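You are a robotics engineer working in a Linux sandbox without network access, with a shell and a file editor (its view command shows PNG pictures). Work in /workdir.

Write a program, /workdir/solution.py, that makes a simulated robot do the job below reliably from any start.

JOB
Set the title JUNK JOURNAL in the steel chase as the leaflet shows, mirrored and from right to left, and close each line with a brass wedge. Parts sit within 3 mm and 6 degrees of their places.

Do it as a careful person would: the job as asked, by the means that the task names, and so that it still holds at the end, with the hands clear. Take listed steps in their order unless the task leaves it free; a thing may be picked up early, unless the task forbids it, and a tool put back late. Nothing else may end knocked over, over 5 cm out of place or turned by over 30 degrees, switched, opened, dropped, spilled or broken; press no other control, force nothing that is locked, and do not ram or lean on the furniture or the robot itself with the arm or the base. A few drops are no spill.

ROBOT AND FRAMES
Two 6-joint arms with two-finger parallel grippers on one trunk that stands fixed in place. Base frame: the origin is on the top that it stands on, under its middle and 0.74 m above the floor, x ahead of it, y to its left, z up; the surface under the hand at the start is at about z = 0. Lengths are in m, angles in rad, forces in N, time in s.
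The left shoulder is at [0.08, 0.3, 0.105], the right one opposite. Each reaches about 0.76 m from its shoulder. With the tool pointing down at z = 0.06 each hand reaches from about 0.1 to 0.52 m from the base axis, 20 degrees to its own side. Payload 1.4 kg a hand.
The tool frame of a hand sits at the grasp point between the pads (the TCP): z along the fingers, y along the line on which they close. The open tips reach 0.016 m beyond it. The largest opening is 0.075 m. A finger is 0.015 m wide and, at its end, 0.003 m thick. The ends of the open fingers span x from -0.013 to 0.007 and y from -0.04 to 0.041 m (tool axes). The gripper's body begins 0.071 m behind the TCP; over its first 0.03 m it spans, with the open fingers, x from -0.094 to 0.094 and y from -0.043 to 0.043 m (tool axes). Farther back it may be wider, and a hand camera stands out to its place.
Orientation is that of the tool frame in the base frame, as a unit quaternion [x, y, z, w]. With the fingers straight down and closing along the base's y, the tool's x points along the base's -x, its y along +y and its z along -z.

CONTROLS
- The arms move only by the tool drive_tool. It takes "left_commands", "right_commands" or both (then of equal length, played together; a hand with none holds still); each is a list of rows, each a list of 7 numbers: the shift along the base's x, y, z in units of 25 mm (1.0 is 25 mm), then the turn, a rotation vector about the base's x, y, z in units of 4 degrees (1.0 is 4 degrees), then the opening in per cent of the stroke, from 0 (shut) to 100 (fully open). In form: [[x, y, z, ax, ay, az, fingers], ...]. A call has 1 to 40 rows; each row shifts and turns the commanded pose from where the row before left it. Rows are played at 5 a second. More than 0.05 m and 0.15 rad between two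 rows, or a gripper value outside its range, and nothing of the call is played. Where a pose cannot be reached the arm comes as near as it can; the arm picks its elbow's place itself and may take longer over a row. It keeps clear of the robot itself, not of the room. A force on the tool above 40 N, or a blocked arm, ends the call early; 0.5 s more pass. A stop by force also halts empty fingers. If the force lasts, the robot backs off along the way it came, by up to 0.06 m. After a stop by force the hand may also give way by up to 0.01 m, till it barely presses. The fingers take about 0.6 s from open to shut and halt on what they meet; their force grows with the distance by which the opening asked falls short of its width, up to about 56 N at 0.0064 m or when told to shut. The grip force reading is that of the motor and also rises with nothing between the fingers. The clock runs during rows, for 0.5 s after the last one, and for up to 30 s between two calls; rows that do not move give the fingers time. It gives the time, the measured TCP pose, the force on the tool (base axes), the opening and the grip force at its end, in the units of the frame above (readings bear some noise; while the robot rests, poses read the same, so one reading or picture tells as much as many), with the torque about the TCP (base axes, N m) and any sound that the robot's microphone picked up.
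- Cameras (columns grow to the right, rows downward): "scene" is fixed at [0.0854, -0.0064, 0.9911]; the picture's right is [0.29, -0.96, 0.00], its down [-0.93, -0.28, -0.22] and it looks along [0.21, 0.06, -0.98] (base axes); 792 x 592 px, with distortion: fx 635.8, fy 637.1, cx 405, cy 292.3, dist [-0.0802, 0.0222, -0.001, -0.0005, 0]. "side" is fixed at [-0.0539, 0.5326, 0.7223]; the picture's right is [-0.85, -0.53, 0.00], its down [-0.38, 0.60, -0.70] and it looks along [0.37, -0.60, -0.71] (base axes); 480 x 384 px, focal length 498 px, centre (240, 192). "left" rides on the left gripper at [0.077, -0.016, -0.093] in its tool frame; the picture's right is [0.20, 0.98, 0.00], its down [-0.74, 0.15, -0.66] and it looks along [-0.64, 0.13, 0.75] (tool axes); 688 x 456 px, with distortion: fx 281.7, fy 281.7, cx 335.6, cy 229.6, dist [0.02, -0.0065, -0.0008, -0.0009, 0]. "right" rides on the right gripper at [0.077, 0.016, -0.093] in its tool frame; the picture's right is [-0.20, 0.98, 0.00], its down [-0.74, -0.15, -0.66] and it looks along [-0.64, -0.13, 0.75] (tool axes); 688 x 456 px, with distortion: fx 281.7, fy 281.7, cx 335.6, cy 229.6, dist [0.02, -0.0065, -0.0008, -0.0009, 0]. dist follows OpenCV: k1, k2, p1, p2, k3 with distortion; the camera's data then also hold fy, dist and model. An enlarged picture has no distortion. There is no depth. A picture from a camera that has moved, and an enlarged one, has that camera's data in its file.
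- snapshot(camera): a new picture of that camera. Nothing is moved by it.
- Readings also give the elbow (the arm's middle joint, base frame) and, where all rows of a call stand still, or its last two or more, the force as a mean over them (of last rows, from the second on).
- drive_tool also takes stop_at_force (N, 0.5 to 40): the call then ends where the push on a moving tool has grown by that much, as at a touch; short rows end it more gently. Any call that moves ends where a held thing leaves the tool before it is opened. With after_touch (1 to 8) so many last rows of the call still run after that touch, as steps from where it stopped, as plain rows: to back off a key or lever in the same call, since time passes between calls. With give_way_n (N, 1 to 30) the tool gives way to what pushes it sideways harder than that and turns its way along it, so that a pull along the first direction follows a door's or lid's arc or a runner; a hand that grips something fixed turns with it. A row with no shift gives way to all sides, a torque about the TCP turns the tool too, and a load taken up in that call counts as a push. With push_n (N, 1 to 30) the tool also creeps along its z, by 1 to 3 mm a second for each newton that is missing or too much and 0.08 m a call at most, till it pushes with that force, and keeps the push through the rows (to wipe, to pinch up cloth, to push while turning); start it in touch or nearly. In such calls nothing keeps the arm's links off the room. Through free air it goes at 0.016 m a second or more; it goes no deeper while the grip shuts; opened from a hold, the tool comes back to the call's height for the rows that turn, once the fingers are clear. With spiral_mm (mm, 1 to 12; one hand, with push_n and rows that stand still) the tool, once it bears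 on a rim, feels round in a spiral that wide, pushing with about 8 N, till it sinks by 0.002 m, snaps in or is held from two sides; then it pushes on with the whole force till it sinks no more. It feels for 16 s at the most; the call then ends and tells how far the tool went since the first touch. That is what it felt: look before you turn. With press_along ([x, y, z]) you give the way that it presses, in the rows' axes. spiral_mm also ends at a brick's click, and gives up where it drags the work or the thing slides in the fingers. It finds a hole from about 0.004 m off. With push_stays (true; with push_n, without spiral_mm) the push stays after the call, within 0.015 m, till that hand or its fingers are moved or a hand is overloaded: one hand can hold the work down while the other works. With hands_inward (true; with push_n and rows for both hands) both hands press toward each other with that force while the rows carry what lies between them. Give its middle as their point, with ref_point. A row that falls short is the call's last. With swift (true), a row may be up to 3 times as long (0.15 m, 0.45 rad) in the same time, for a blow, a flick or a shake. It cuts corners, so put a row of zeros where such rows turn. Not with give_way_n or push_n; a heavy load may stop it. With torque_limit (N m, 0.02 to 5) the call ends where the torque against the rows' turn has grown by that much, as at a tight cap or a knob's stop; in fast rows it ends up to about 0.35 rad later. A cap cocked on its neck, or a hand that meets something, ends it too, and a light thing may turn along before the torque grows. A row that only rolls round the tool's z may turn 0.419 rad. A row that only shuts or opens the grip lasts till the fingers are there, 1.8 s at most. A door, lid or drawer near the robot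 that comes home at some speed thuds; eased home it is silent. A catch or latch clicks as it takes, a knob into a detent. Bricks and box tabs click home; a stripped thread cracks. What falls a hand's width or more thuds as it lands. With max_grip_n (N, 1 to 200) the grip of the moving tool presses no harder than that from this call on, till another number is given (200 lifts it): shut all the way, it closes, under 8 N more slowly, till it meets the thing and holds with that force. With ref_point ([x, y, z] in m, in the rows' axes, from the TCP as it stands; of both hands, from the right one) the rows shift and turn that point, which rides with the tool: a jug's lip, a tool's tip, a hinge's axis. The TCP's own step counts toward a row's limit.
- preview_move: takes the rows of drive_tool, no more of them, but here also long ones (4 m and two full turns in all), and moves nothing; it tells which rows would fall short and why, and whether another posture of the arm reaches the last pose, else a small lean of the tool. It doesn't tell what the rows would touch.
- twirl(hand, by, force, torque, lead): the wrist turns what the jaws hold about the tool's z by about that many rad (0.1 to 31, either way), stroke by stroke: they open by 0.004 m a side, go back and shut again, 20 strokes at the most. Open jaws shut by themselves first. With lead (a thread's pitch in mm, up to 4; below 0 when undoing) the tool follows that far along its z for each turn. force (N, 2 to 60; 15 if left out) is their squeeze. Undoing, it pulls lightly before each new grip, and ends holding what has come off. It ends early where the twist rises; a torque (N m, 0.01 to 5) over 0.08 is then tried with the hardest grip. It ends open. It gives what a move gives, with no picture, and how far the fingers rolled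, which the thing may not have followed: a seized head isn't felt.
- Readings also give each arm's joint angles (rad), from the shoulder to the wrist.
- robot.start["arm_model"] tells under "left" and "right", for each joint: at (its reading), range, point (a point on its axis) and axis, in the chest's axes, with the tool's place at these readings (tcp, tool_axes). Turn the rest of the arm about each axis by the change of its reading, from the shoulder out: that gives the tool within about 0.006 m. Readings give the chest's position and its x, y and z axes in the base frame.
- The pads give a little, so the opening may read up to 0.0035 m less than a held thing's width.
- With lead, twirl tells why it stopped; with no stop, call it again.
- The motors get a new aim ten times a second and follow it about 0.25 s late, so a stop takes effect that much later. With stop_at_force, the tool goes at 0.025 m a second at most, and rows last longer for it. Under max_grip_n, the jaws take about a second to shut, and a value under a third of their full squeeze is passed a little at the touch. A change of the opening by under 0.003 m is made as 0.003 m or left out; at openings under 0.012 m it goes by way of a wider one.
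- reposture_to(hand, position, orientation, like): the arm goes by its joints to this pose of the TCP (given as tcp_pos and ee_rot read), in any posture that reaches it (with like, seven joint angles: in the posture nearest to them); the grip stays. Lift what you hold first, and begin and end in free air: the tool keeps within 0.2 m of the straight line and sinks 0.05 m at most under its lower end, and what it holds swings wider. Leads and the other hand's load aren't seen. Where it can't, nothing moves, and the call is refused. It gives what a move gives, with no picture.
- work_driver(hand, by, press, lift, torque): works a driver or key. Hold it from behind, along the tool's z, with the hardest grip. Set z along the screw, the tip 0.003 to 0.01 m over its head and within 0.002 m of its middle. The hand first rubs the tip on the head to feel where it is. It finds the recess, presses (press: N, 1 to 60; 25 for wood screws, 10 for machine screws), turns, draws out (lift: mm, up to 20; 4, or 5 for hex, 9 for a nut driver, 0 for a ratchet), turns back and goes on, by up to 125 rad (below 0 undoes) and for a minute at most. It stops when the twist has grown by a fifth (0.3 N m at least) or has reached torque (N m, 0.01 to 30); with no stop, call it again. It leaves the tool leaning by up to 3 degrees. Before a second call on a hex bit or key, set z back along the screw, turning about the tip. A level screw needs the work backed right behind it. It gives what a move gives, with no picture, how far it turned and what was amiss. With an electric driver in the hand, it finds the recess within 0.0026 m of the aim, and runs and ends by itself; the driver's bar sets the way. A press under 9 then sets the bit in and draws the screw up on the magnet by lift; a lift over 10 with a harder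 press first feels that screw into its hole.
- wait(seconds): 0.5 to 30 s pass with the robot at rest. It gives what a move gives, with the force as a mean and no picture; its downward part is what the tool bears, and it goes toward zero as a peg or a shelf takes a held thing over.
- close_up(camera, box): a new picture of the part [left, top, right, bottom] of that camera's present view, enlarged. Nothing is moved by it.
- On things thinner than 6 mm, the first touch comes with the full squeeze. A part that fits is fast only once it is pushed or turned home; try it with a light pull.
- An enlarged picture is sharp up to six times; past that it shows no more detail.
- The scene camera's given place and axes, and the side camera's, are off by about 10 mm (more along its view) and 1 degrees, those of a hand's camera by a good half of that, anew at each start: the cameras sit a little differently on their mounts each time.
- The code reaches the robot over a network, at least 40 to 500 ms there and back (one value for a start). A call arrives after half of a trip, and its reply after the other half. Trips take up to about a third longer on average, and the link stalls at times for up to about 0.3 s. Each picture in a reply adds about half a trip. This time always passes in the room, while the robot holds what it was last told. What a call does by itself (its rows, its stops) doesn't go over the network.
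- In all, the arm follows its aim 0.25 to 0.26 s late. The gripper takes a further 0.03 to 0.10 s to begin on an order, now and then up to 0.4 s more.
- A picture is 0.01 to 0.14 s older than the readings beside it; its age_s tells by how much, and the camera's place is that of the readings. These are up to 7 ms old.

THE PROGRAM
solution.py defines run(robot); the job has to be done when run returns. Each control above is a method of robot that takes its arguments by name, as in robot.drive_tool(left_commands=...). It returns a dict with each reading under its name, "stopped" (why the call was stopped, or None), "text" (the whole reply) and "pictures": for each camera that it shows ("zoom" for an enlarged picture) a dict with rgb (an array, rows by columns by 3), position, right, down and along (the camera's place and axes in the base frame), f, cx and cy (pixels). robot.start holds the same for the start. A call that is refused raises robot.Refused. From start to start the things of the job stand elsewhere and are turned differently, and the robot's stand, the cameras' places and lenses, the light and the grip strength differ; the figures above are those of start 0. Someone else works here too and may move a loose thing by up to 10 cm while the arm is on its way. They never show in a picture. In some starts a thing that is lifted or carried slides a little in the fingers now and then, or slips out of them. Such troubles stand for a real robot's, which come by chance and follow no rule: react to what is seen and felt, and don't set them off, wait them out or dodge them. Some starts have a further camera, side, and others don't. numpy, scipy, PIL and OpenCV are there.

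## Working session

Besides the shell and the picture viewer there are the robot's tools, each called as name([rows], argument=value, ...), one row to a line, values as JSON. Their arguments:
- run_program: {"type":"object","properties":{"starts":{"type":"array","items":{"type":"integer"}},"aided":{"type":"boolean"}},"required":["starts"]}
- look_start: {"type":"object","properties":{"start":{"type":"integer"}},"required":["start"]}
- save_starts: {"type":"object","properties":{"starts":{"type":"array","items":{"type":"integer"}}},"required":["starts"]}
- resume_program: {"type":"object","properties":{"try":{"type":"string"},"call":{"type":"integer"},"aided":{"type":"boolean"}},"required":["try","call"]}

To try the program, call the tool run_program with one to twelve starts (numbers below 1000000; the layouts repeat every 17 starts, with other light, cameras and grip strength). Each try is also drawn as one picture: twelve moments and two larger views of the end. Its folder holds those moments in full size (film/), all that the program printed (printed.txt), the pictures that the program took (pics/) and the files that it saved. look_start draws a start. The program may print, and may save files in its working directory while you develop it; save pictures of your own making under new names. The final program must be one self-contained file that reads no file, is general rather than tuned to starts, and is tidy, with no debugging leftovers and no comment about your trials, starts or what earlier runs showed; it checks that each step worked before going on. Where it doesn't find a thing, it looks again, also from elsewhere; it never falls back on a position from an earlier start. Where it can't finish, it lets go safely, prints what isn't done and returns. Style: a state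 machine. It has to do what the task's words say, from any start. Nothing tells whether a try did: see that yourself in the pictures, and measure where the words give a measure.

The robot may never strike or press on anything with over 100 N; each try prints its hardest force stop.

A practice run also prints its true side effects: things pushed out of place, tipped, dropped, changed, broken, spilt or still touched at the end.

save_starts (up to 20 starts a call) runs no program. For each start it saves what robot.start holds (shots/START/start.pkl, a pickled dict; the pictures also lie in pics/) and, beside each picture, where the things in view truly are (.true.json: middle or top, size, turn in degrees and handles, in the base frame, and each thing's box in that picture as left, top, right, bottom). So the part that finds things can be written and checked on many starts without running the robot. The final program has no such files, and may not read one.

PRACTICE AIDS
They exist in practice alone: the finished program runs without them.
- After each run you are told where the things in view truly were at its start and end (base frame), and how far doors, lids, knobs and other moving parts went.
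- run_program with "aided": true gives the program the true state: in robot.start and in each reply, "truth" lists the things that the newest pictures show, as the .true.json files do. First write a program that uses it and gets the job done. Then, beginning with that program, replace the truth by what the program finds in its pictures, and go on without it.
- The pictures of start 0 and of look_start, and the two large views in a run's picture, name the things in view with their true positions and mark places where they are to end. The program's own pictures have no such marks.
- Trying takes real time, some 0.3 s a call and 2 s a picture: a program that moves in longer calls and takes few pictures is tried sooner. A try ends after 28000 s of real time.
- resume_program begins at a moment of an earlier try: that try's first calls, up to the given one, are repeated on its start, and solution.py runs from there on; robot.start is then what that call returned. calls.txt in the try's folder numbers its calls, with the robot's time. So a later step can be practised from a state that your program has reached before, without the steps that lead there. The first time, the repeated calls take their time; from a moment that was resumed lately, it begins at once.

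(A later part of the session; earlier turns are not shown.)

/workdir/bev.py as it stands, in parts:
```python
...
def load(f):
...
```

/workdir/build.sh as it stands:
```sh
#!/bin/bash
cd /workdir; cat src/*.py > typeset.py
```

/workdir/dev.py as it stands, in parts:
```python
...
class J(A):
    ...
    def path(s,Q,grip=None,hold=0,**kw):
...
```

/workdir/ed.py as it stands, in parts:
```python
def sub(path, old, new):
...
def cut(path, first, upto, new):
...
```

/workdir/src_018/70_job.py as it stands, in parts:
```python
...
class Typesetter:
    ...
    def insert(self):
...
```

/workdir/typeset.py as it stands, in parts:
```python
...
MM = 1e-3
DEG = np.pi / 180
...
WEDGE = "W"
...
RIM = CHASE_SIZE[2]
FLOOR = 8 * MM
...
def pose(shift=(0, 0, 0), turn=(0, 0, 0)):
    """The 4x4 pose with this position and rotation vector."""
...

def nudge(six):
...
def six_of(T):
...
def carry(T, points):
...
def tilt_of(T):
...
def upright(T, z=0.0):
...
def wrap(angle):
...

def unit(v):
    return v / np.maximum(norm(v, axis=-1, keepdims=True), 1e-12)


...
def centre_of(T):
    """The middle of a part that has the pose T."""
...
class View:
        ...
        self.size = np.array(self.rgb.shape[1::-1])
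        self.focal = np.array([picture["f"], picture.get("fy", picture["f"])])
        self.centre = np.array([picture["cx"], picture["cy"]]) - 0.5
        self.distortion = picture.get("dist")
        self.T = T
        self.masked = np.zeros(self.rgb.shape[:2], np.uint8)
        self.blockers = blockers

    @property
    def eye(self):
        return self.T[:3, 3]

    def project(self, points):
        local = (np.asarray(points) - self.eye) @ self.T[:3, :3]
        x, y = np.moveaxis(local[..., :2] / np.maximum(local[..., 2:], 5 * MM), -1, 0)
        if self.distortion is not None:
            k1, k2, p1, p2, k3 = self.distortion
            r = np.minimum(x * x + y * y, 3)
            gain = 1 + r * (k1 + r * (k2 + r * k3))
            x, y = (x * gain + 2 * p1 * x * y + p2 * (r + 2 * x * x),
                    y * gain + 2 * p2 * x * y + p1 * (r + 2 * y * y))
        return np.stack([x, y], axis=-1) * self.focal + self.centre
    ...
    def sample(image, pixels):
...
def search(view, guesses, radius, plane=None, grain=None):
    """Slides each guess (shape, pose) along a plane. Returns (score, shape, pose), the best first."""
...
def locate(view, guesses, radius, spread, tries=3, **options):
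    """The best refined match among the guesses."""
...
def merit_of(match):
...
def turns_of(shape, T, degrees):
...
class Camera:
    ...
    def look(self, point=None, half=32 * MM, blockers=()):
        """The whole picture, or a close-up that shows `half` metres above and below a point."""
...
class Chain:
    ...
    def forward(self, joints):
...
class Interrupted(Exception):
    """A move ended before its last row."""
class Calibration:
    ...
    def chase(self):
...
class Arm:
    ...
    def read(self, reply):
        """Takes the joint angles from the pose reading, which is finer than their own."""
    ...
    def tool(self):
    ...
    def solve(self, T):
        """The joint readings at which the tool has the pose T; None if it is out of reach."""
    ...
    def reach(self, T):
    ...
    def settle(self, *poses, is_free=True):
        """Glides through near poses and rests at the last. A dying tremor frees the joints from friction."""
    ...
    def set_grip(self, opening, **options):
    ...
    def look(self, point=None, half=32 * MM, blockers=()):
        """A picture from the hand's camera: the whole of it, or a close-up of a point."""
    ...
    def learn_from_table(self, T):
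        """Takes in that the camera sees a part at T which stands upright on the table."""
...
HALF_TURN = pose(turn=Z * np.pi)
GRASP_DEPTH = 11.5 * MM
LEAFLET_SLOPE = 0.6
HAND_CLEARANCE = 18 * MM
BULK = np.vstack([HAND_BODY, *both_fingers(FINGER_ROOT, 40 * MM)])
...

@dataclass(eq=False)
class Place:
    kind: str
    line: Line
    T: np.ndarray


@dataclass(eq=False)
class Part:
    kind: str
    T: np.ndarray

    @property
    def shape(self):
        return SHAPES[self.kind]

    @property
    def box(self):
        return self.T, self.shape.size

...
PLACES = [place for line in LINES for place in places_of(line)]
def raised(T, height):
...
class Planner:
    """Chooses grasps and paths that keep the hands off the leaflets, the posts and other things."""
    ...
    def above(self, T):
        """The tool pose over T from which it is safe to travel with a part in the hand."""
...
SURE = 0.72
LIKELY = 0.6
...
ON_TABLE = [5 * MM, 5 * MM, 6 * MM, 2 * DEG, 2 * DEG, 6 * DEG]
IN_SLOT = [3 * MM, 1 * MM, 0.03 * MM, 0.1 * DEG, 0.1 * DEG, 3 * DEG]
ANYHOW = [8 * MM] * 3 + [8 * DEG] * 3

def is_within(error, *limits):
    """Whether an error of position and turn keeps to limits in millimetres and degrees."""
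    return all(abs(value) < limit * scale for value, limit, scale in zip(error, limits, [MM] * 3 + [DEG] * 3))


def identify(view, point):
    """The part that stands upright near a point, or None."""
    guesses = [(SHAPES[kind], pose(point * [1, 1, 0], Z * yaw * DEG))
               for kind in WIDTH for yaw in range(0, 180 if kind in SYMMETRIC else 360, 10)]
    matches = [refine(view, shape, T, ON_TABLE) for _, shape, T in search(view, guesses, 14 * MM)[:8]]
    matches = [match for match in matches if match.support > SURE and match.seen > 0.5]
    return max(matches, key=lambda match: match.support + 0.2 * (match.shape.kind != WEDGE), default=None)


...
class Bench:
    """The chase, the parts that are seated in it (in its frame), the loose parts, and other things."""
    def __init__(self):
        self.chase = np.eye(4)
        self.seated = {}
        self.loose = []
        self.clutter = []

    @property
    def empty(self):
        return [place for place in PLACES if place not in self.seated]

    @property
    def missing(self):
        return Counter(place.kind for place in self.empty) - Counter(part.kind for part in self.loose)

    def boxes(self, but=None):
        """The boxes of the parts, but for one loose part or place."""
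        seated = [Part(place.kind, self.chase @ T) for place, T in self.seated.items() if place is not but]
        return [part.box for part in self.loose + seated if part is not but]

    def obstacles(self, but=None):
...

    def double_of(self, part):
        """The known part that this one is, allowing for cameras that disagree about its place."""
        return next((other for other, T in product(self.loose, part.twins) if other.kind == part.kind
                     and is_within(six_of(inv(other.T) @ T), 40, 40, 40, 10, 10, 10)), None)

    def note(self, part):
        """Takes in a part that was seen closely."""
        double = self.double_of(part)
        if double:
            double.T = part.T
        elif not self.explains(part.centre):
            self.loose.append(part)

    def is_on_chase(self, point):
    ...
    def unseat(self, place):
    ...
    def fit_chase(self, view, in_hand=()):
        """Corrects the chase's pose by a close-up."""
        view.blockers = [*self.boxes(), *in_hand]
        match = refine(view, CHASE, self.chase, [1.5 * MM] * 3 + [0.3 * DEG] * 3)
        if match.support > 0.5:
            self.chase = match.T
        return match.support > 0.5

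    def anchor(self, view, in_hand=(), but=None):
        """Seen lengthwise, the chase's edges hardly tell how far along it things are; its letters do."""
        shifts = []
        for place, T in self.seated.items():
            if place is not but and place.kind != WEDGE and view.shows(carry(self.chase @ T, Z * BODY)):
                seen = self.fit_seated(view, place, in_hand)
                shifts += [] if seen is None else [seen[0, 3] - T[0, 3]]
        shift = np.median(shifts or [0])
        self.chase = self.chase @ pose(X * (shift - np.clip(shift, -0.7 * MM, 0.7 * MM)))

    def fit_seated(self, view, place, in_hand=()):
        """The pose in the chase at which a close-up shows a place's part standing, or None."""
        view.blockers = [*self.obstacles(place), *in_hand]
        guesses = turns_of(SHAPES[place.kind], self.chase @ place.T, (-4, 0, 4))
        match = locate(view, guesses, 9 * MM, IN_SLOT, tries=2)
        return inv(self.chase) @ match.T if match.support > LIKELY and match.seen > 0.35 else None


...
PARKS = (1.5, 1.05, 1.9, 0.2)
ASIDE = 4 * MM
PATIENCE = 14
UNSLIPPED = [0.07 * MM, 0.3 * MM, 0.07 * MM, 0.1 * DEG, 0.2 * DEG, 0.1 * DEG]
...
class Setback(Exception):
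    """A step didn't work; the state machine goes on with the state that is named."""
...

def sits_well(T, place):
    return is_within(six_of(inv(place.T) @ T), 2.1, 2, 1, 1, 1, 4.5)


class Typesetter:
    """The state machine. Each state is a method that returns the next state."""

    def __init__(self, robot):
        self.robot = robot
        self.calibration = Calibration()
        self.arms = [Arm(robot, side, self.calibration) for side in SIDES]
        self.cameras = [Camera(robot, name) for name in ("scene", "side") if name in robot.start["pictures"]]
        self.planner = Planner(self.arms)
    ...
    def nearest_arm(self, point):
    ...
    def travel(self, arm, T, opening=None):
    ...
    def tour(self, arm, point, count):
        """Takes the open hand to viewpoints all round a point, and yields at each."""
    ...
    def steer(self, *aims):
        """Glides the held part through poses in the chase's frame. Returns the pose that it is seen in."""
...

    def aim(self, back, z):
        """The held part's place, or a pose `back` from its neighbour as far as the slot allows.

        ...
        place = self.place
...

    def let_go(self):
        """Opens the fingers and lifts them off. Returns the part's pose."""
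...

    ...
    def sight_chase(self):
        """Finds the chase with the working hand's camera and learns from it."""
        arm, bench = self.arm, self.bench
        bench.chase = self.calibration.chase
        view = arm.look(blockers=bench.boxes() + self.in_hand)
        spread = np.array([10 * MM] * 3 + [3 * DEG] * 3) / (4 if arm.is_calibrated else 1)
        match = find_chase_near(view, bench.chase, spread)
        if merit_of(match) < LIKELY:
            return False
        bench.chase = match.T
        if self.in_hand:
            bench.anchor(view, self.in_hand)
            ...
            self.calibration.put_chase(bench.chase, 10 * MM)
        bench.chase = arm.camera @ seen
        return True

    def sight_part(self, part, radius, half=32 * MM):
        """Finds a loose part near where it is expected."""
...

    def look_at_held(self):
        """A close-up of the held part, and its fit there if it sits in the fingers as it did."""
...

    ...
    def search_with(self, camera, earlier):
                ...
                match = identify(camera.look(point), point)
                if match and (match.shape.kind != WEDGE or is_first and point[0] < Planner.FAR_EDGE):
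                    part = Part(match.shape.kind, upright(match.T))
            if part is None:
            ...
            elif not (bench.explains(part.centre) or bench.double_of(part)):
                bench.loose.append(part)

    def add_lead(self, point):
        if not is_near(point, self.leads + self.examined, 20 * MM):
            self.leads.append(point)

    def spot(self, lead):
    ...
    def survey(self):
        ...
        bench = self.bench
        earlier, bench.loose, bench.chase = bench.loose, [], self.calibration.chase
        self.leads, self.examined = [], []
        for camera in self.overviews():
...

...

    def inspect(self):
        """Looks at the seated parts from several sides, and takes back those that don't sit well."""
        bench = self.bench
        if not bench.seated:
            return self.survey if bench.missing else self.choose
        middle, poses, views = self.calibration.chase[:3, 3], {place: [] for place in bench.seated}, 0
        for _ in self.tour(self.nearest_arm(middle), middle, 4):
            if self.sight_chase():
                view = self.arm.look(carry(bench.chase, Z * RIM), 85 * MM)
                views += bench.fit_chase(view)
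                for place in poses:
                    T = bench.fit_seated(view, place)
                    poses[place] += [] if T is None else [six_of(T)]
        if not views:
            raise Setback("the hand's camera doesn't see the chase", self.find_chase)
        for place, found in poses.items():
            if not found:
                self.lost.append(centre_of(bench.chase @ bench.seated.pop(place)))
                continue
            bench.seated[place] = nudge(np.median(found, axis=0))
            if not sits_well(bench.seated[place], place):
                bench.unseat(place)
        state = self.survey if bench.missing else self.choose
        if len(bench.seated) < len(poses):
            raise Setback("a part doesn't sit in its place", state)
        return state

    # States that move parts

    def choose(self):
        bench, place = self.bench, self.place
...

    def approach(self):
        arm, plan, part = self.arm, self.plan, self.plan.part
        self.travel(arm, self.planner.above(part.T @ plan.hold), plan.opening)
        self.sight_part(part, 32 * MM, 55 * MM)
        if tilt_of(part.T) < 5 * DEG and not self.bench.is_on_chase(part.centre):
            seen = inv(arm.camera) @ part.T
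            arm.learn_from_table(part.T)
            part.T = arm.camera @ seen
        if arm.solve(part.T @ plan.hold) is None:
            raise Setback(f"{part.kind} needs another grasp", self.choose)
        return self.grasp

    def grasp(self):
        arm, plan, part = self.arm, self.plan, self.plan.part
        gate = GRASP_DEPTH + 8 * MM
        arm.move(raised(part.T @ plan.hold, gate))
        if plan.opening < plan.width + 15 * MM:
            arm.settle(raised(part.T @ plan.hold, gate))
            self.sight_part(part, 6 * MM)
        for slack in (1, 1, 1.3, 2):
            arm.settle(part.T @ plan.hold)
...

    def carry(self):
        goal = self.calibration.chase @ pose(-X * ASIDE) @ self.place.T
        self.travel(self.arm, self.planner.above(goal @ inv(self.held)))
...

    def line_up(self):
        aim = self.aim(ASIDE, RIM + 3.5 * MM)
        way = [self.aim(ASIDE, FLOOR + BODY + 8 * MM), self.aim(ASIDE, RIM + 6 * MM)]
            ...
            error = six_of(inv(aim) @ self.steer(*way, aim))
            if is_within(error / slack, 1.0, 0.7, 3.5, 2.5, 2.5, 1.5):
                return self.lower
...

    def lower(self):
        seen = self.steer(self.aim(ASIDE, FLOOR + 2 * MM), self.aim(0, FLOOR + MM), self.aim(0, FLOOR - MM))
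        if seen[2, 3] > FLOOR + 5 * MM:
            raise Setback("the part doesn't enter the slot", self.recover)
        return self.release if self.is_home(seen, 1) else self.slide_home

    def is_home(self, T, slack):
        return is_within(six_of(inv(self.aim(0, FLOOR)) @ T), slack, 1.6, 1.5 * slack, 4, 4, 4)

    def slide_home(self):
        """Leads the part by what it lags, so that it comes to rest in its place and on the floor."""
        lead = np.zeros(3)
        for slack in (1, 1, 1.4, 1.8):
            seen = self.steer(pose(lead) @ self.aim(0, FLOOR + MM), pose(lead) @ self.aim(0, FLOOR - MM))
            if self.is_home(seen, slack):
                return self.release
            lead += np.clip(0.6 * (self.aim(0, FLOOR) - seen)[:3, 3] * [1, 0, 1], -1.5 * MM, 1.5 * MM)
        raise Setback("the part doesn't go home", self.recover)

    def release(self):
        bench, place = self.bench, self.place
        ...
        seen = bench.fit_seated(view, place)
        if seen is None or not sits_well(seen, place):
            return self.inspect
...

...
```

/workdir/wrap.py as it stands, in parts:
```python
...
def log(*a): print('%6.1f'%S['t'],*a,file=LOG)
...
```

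View /workdir/pics/ov.png

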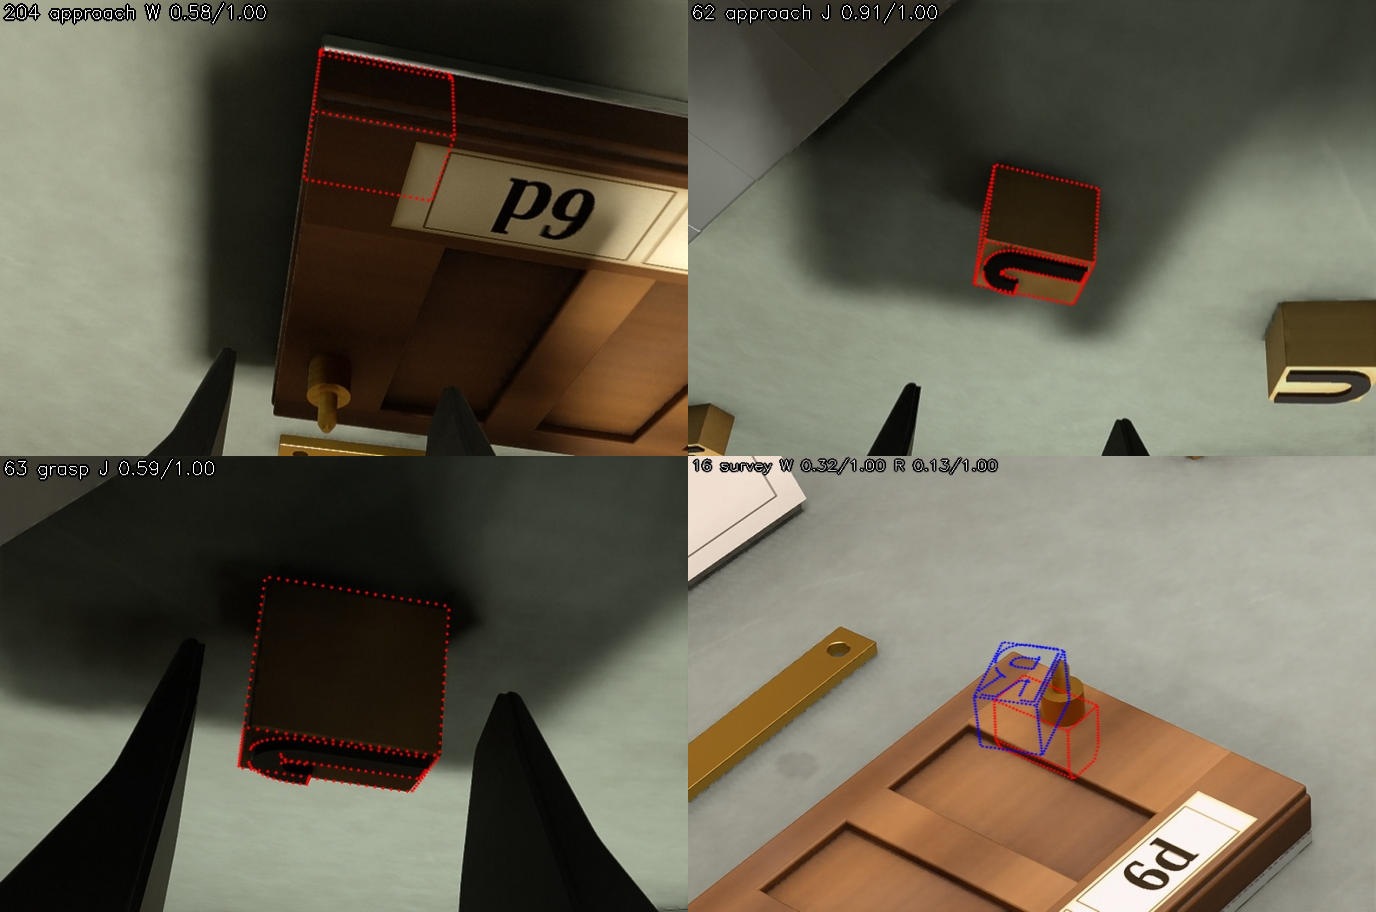

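```bash
cd /workdir && cp -r src src_023 && cat > /tmp/e.py <<'E'
import sys; sys.path.insert(0,'/workdir')
from ed import *
sub('p','''@dataclass(eq=False)
class Place:
    kind: str
    line: Line
    T: np.ndarray
''','''@dataclass(eq=False)
class Place:
    """A part's place in the chase's frame. Letters enter beside it and are pushed against their neighbour."""
    kind: str
    line: Line
    T: np.ndarray

    @property
    def entry(self):
        return 0.4 * MM if self.kind == WEDGE else ASIDE

    @property
    def push(self):
        return -0.5 * MM if self.kind == WEDGE else 2 * MM

    def fits(self, T, slack=1.0):
        """Whether a part at T sits well. The slot's head stops a line before it is too far that way."""
        return is_within(six_of(inv(self.T @ pose(X * 0.7 * MM)) @ T), 2.3 * slack, 2, 1.5 * slack, 4, 4, 4.5)
''')
sub('p','GRASP_DEPTH = 11.5 * MM\n','GRASP_DEPTH = 11.5 * MM\nASIDE = -4 * MM\n')
cut('b','def is_within(','def identify(','')
sub('h','def unit(v):','''def is_within(error, *limits):
    """Whether an error of position and turn keeps to limits in millimetres and degrees."""
    return all(abs(value) < limit * scale for value, limit, scale in zip(error, limits, [MM] * 3 + [DEG] * 3))


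def unit(v):''')
sub('p','''    @property
    def rest(self):
''','''    def is_like(self, other):
        """Whether this is the same part, allowing for cameras that disagree about its place."""
        return self.kind == other.kind and any(
            is_within(six_of(inv(other.T) @ T), 40, 40, 40, 10, 10, 10) for T in self.twins)

    @property
    def rest(self):
''')
cut('b','    def double_of(','    def note(','''    def double_of(self, part):
        return next((other for other in self.loose if other.is_like(part)), None)

''')
sub('b','''        self.chase = np.eye(4)
        self.seated = {}
        self.loose = []
        self.clutter = []
''','''        self.chase = np.eye(4)
        self.seated = {}
        self.loose = []
        self.clutter = []

    def move_chase(self, T):
        """Gives the chase a new pose. Loose parts that lie on it go along."""
        for part in self.loose:
            if self.is_on_chase(part.centre):
                part.T = T @ inv(self.chase) @ part.T
        self.chase = T
''')
sub('b','''    def boxes(self, but=None):
''','''    @property
    def surplus(self):
        return Counter(part.kind for part in self.loose) - Counter(place.kind for place in self.empty)

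    def boxes(self, but=None):
''')
sub('b','''            self.chase = match.T
        return match.support > 0.5
''','''            self.move_chase(match.T)
        return match.support > 0.5
''')
sub('b','self.chase = self.chase @ pose(X * (shift - np.clip(shift, -0.7 * MM, 0.7 * MM)))','self.move_chase(self.chase @ pose(X * (shift - np.clip(shift, -0.7 * MM, 0.7 * MM))))')
sub('b','''    def fit_seated(self, view, place, in_hand=()):
''','''    def fit_loose(self, view, part, radius):
        """The best match of a loose part near its pose. In a slot, the chase tells its height."""
        spread = ON_TABLE if tilt_of(part.T) < 6 * DEG else ANYHOW
        if self.is_on_chase(part.centre):
            radius, local = min(radius, 8 * MM), inv(self.chase) @ part.T
            if spread is ON_TABLE and abs(local[2, 3] - FLOOR) < 4.5 * MM and self.fit_chase(view):
                part.T, spread = self.chase @ upright(local, FLOOR), IN_SLOT
        view.blockers = self.obstacles(part)
        guesses = turns_of(part.shape, part.T, range(-10, 11, 5))
        return locate(view, guesses, radius, spread, plane=pose(part.centre))

    def fit_seated(self, view, place, in_hand=()):
''')
# job
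sub('j','ASIDE = 4 * MM\n','')
cut('j','def sits_well(','class Typesetter','')
cut('j','    def aim(self, back, z):','    def let_go(','''    def aim(self, shift, z):
        """A pose for the held part, shifted along the line from its place.

        A part that meets the rim creeps away from the shoulder, so the aim is a little on the near side."""
        inward = unit(carry(inv(self.bench.chase @ self.place.T), self.arm.chain.points[0]))
        return self.place.T @ pose([shift, 0.4 * MM * inward[1], z - FLOOR])

''')
sub('j','''        bench.chase = self.calibration.chase
        view = arm.look(''','''        bench.move_chase(self.calibration.chase)
        view = arm.look(''')
sub('j','        bench.chase = match.T\n','        bench.move_chase(match.T)\n')
sub('j','        bench.chase = arm.camera @ seen\n','        bench.move_chase(arm.camera @ seen)\n')
cut('j','    def sight_part(','    def look_at_held(','''    def sight_part(self, part, radius=6 * MM, least=0.5):
        """Finds a loose part near where it is expected. Returns the view and the match."""
        view = self.arm.look(part.centre, 28 * MM + 0.8 * radius)
        match = self.bench.fit_loose(view, part, radius)
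        if merit_of(match) < least:
            self.doubt(part)
            raise Setback(f"{part.kind} isn't where it was seen", self.survey)
        part.T = match.T
        return view, match

    def doubt(self, part):
        """Forgets a part; only a hand's camera may tell what lies there."""
        self.bench.loose.remove(part)
        self.lost.append(part.centre)

''')
sub('j','''                if match and (match.shape.kind != WEDGE or is_first and point[0] < Planner.FAR_EDGE):
''','''                trusts_wedge = is_first and point[0] < Planner.FAR_EDGE
                if match and (match.shape.kind != WEDGE or trusts_wedge and match.support > 0.82):
''')
sub('j','''                bench.loose.append(part)

    def add_lead''','''                bench.loose.append(part)
        for part in [part for part in bench.loose if part.kind in bench.surplus and bench.missing]:
            self.doubt(part)
            self.add_lead(part.centre)

    def add_lead''')
sub('j','''        earlier, bench.loose, bench.chase = bench.loose, [], self.calibration.chase
''','''        bench.move_chase(self.calibration.chase)
        earlier, bench.loose = bench.loose, []
''')
sub('j','''        bench.chase = self.calibration.chase
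        if bench.missing and self.leads and len(self.examined) < 30:
            focus = self.lost[-1] if self.lost else bench.chase[:3, 3]
            self.leads.sort(key=lambda lead: norm(lead - focus))
''','''        bench.move_chase(self.calibration.chase)
        if bench.missing and self.leads and len(self.examined) < 30:
            likely = self.lost[-3:] or [bench.chase[:3, 3]]
            self.leads.sort(key=lambda lead: norm(lead - likely, axis=1).min())
''')
cut('j','    def inspect(self):','    # States that move parts','''    def inspect(self):
        """Looks at the seated parts from several sides, and takes back those that don't sit well."""
        bench = self.bench
        seated = list(bench.seated)
        if not seated:
            return self.survey if bench.missing else self.choose
        unknown = [place for place in bench.empty[:1] if place.kind in bench.missing]
        middle, poses, views = self.calibration.chase[:3, 3], {place: [] for place in seated + unknown}, 0
        for _ in self.tour(self.nearest_arm(middle), middle, 4):
            if self.sight_chase():
                view = self.arm.look(carry(bench.chase, Z * RIM), 85 * MM)
                views += bench.fit_chase(view)
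                for place in poses:
                    T = bench.fit_seated(view, place)
                    poses[place] += [] if T is None else [six_of(T)]
        if not views:
            raise Setback("the hand's camera doesn't see the chase", self.find_chase)
        for place, found in poses.items():
            if len(found) >= (3 if place in unknown else 1):
                bench.seated[place] = nudge(np.median(found, axis=0))
                if not place.fits(bench.seated[place]):
                    bench.unseat(place)
            elif place in seated:
                self.lost.append(centre_of(bench.chase @ bench.seated.pop(place)))
        state = self.survey if bench.missing else self.choose
        if any(place not in bench.seated for place in seated):
            raise Setback("a part doesn't sit in its place", state)
        return state

''')
cut('j','    def approach(self):','    def grasp(self):','''    def approach(self):
        """Looks at the part from over it, and makes sure that it is what it was taken for."""
        arm, plan, part = self.arm, self.plan, self.plan.part
        self.travel(arm, self.planner.above(part.T @ plan.hold), plan.opening)
        if self.bench.is_on_chase(part.centre):
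            self.sight_chase()
        view, match = self.sight_part(part, 32 * MM, SURE if part.kind == WEDGE else LIKELY)
        if tilt_of(part.T) < 5 * DEG and not self.bench.is_on_chase(part.centre):
            rival = identify(view, part.centre)
            if rival and rank_of(rival) > rank_of(match) + 0.08 and not part.is_like(Part(rival.shape.kind, rival.T)):
                part.kind, part.T = rival.shape.kind, rival.T
                raise Setback("a part was misread", self.survey)
            seen = inv(arm.camera) @ part.T
            arm.learn_from_table(part.T)
            part.T = arm.camera @ seen
        if arm.solve(part.T @ plan.hold) is None:
            raise Setback(f"{part.kind} needs another grasp", self.choose)
        return self.grasp

''')
sub('j','''            arm.settle(raised(part.T @ plan.hold, gate))
            self.sight_part(part, 6 * MM)''','''            arm.settle(raised(part.T @ plan.hold, gate))
            self.sight_part(part)''')
sub('j','''            self.sight_part(part, 6 * MM)
            if is_within''','''            self.sight_part(part)
            if is_within''')
sub('j','pose(-X * ASIDE) @ self.place.T','pose(X * ASIDE) @ self.place.T')
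sub('j','aim = self.aim(ASIDE, RIM + 3.5 * MM)','aim = self.aim(self.place.entry, RIM + 3.5 * MM)')
sub('j','if is_within(error / slack, 1.0, 0.7, 3.5, 2.5, 2.5, 1.5):','if is_within(error / slack, 1.4, 0.7, 3.5, 2.5, 2.5, 1.5):')
cut('j','    def lower(self):','    def release(self):','''    def lower(self):
        place = self.place
        seen = self.steer(self.aim(place.entry, FLOOR + 2 * MM), self.aim(place.push, FLOOR + MM),
                          self.aim(place.push, FLOOR - MM))
        if seen[2, 3] > FLOOR + 5 * MM:
            raise Setback("the part doesn't enter the slot", self.recover)
        return self.release if place.fits(seen) else self.slide_home

    def slide_home(self):
        place = self.place
        for slack in (1, 1.4, 1.8):
            seen = self.steer(self.aim(place.push, FLOOR + MM), self.aim(place.push, FLOOR - 1.8 * MM * slack))
            if place.fits(seen, slack):
                return self.release
        raise Setback("the part doesn't go home", self.recover)

''')
sub('j','not sits_well(seen, place)','not place.fits(seen)')
sub('b','''    return max(matches, key=lambda match: match.support + 0.2 * (match.shape.kind != WEDGE), default=None)
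''','''    return max(matches, key=rank_of, default=None)
''')
sub('b','def identify(view, point):','''def rank_of(match):
    """A wedge's plain outline also fits a letter's block, so a letter that fits counts for more."""
    return match.support + 0.2 * (match.shape.kind != WEDGE)


def identify(view, point):''')
E
python /tmp/e.py && ./build.sh && python -m pyflakes typeset.py; python -c "import typeset"; cat dbg.py; cat bev.py | head -30
```

```text
import cv2, numpy as np
from typeset import *
np.set_printoptions(precision=2,suppress=True,linewidth=170)
def canvas(v): return np.ascontiguousarray(v.rgb[:,:,::-1].clip(0,255).astype(np.uint8))
def draw(v,shape,T,im=None,col=(0,0,255),r=12):
    im=canvas(v) if im is None else im
    for u in v.project(v.edges_of(shape,T).points):
        cv2.circle(im,(int(u[0]*16),int(u[1]*16)),r,col,-1,cv2.LINE_AA,4)
    return im
def crop(v,im,p,half=.03,out=240):
    u=v.project(p);h=half*v.pixels_per_metre(np.array(p));s=out/(2*h)
    return cv2.warpAffine(im,np.array([[s,0,out/2-s*u[0]],[0,s,out/2-s*u[1]]]),(out,out),flags=cv2.INTER_AREA)
def sheet(ims,name,n=6):
    h=max(i.shape[0] for i in ims);w=max(i.shape[1] for i in ims)
    ims=[np.pad(i,((0,h-i.shape[0]),(0,w-i.shape[1]),(0,0))) for i in ims]
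    ims+=[np.zeros_like(ims[0])]*(-len(ims)%n)
    cv2.imwrite('/workdir/pics/'+name+'.png',np.vstack([np.hstack(ims[i:i+n]) for i in range(0,len(ims),n)]))
def label(im,t,y=14): cv2.putText(im,t,(3,y),0,.45,(0,0,0),3);cv2.putText(im,t,(3,y),0,.45,(255,255,255),1);return im
def kind_of(t): return 'W' if 'wedge' in t['name'] else t['name'].split()[1].upper() if 'letter' in t['name'] else None
def true_pose(t): return pose([t['centre'][0],t['centre'][1],0],Z*t['yaw']*DEG)
def mmdeg(T): d=six_of(T);return np.r_[d[:3]*1e3,d[3:]/DEG]
from dbg import *
import pickle,glob,random
from scipy.optimize import least_squares
def load(f):
    d=pickle.load(open(f,'rb'));v=View(d['pic'],d['T'],d['blockers']);v.masked=np.unpackbits(d['masked'])[:v.masked.size].reshape(v.masked.shape);return d,v
if __name__=='__main__':
  random.seed(1);fs=glob.glob('runs/019_start10[2567]/ov/*.pkl');random.shuffle(fs);D=[]
  P0,A0,_=CHASE.edges
  grp=np.where(np.abs(P0[:,0])>.1,0,np.where(np.abs(P0[:,1])>.06,1,np.where(np.abs(A0[:,0])>.5,2,np.where(P0[:,1]>0,3,4))))
  N=np.cross(A0,Z)*np.where(grp<2,1,-1)[:,None]
  for f in fs:
    d,v=load(f);m=[m for m in d['matches'] if m[0]=='C']
    if not m or v.eye[2]>.4: continue
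    _,T,s=max(m,key=lambda m:m[2])
    if s<.65: continue
    pts=carry(T,P0);keep=v.shows(pts)&v.unblocked(pts)
    if keep.sum()<120: continue
    e=Outline(pts[keep],A0[keep]@T[:3,:3].T,CHASE.edges.side[keep]@T[:3,:3].T)
    sc=v.pixels_per_metre(T[:3,3]);t,n,ok=nearest_edges(v,e,'brightness',max(2.5,.9e-3*sc))
    idx=np.nonzero(keep)[0][ok];v.rgb=None;v.masked=None;D.append((v,T,idx,t[ok],n[ok]))
    if len(D)>=160: break
  def model(q,eye,idx):
    r,th,tho,w,l1,l2,dy=q;g=grp[idx];n=N[idx]
    p=P0[idx]+n*np.choose(g,[.4,.4,w,l1,l2])[:,None]*MM+np.outer((g>=2)*np.sign(P0[idx,1])*dy*MM,Y)
    axis=p-r*MM*(n+Z);ray=eye-axis;a=np.sum(ray*n,1);b=ray[:,2]
    ang=np.where(a>0,np.where(g<2,tho,th),np.arctan2(-a,b))
    return axis+r*MM*(n*np.cos(ang)[:,None]+np.outer(np.sin(ang),Z))
  def resid(q,flat=False):
    out=[]
    for v,T,idx,t,n in D:
python3.13: No module named pyflakes
```

```bash
cd /workdir && cat > r1.py <<'E'
from bev import *
import re
from multiprocessing import Pool
def one(a):
    f,k=a
    d,v=load(f)
    ms=[m for m in d['matches'] if m[0]==k]
    if not ms: return
    _,T,s=max(ms,key=lambda m:m[2])
    if s<.6 or tilt_of(T)>5*DEG or T[2,3]>4.5*MM: return
    part=Part(k,T);m=Match(SHAPES[k],T,s,1)
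    r=identify(v,part.centre)
    # what would a flipped or wrong reading score?
    fl=locate(v,turns_of(SHAPES[k],T@HALF_TURN,range(-10,11,5)),32*MM,ON_TABLE,plane=pose(part.centre)).support if k not in SYMMETRIC else 0
    return f,k,s,r and (r.shape.kind,r.support,part.is_like(Part(r.shape.kind,r.T)),rank_of(r)>rank_of(m)+.08),fl
J=[]
for lg in glob.glob('runs/023_*/log.txt'):
    for l in open(lg):
        m=re.search(r'pic (\d+) approach (\w) ',l)
        if m: J.append((lg[:-7]+'ov/%03d.pkl'%int(m.group(1)),m.group(2)))
R=[r for r in Pool(4).map(one,J) if r]
print(len(R),'none',sum(r[3] is None for r in R),'unlike',[r for r in R if r[3] and not r[3][2]])
for k in 'JUKRAL':
    q=np.array([(r[2],r[4]) for r in R if r[1]==k]);print(k,'true min/med',q[:,0].min().round(2),np.median(q[:,0]).round(2),'flip med/max',np.median(q[:,1]).round(2),q[:,1].max().round(2),'min margin',(q[:,0]-q[:,1]).min().round(2))
E
nproc; time python r1.py
```

```text
2
189 none 0 unlike []
J true min/med 0.84 0.91 flip med/max 0.68 0.72 min margin 0.16
U true min/med 0.74 0.88 flip med/max 0.64 0.73 min margin 0.15
K true min/med 0.82 0.91 flip med/max 0.58 0.65 min margin 0.26
R true min/med 0.75 0.89 flip med/max 0.56 0.64 min margin 0.21
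A true min/med 0.87 0.96 flip med/max 0.59 0.62 min margin 0.31
L true min/med 0.85 0.91 flip med/max 0.66 0.72 min margin 0.18
real	1m42.890s
user	3m22.223s
sys	0m0.498s
```

```bash
cd /workdir && cat > r2.py <<'E'
from bev import *
import re
for lg in sorted(glob.glob('runs/02[03]_*/log.txt')):
    L=open(lg).read().split('\n')
    for i,l in enumerate(L):
        if 'INSPECTED' not in l: continue
        n=l.count('[')
        if n not in (4,12,11,10): continue
        j=i
        while '== inspect' not in L[j]: j-=1
        pics=[int(re.search(r'pic (\d+)',x).group(1)) for x in L[j:i] if ' pic ' in x and 'inspect' in x]
        out=[]
        for p in pics:
            d,v=load(lg[:-7]+'ov/%03d.pkl'%p)
            if len(d['matches'])<8 or all(m[0]=='C' for m in d['matches']): continue
            b=Bench();b.chase=d['matches'][0][1];b.seated={q:q.T for q in PLACES[:n]}
            pl=PLACES[n];v.blockers=b.obstacles(pl)
            m=locate(v,turns_of(SHAPES[pl.kind],b.chase@pl.T,(-4,0,4)),9*MM,IN_SLOT,tries=2)
            out.append('%.2f/%.2f dx %.0f'%(m.support,m.seen,(inv(b.chase@pl.T)@m.T)[0,3]*1e3))
        print(lg[5:17],n,PLACES[n].kind,out)
E
python r2.py
```

```text
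020_start111 4 W ['0.49/0.64 dx 4', '0.56/0.72 dx -3', '0.39/0.63 dx 5', '0.51/0.75 dx -0']
020_start111 10 A ['0.33/0.82 dx 2', '0.23/1.00 dx 2', '0.20/0.76 dx 2', '0.27/1.00 dx 2']
020_start115 4 W ['0.44/0.64 dx 3', '0.63/0.65 dx -1', '0.71/0.60 dx -1', '0.47/0.92 dx 11']
020_start125 11 L ['0.33/0.48 dx -0', '0.26/0.68 dx 10', '0.23/0.61 dx 1', '0.40/0.81 dx 1']
023_start115 10 A ['0.22/0.79 dx 10', '0.23/0.90 dx 9', '0.21/0.88 dx 0', '0.27/1.00 dx 9']
023_start115 12 W ['0.68/0.55 dx 9', '0.64/0.57 dx -6', '0.52/0.63 dx 3', '0.47/0.91 dx -1']
023_start115 12 W ['0.64/0.61 dx 9', '0.64/0.57 dx -6', '0.54/0.63 dx 3', '0.67/0.75 dx -4']
023_start124 12 W ['0.53/0.64 dx 9', '0.51/0.52 dx 5', '0.82/0.23 dx 13', '0.51/0.67 dx 10']
023_start128 10 A ['0.22/0.77 dx 8', '0.28/1.00 dx 9', '0.20/0.76 dx 1', '0.30/1.00 dx 0']
```

```bash
cd /workdir && cat > /tmp/e.py <<'E'
import sys; sys.path.insert(0,'/workdir')
from ed import *
sub('b','''        match = locate(view, guesses, 9 * MM, IN_SLOT, tries=2)
        return inv(self.chase) @ match.T if match.support > LIKELY and match.seen > 0.35 else None
''','''        radius, least = (4 * MM, 0.75) if place.kind == WEDGE else (9 * MM, LIKELY)
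        match = locate(view, guesses, radius, IN_SLOT, tries=2)
        return inv(self.chase) @ match.T if match.support > least and match.seen > 0.25 else None
''')
sub('j','(3 if place in unknown else 1)','(2 if place in unknown else 1)')
E
python /tmp/e.py && ./build.sh && python -c "import typeset" && cat > hook.py <<'E'
"""dev only: lets parts fall on purpose to practise recovery"""
import wrap, typeset as ts, numpy as np, random
from typeset import *
def make(seed,n=4):
    def hook():
        rnd=random.Random(seed);J=ts.Typesetter
        todo={k:rnd.choice(['lift','mid','over','over','low']) for k in rnd.sample(range(13),n)}
        if not any(k in todo for k in (4,12)): todo[rnd.choice((4,12))]=rnd.choice(['mid','over'])
        wrap.log('TODO',todo)
        def drop(j,how):
            wrap.log('DROP',how,j.plan.part.kind,np.round((j.arm.tool@j.held)[:3,3]*1e3));print('test drop',how,j.plan.part.kind)
            j.arm.set_grip(40*MM);j.arm.set_grip(0);raise Interrupted('test drop')
        carry0,line0,lower0=J.carry,J.line_up,J.lower
        def carry(j):
            k=PLACES.index(j.place);how=todo.get(k)
            if how=='lift':
                del todo[k];j.travel(j.arm,raised(j.planner.above(j.arm.tool),.01));drop(j,how)
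            if how=='mid':
                del todo[k];a=j.planner.above(j.arm.tool);b=j.planner.above(j.calibration.chase@j.place.T@inv(j.held))
                q=j.arm.reach(a)+(j.arm.reach(b)-j.arm.reach(a))*rnd.uniform(.3,.85)
                j.travel(j.arm,j.planner.above(j.arm.chain.forward(q)@pose(turn=X*rnd.uniform(-.3,.3))));drop(j,how)
            return carry0(j)
        def line_up(j):
            k=PLACES.index(j.place)
            if todo.get(k)=='over': del todo[k];drop(j,'over')
            return line0(j)
        def lower(j):
            k=PLACES.index(j.place)
            if todo.get(k)=='low': del todo[k];drop(j,'low')
            return lower0(j)
        J.carry,J.line_up,J.lower=carry,line_up,lower
    return hook
E
cat > solution.py <<'E'
import sys; sys.path.insert(0,'/workdir')
import wrap, hook
def run(robot): wrap.run(robot,hook.make(int(abs(robot.start['left_tcp_pos'][0]*1e4+robot.start['right_tcp_pos'][1]*1e6)),3))
E
rm -rf runs/0[01]*_start*/ov runs/0[01]*_start*/pics; df -h . | tail -1
```

```text
/dev/vda        252G   12G   70G  15% /
```

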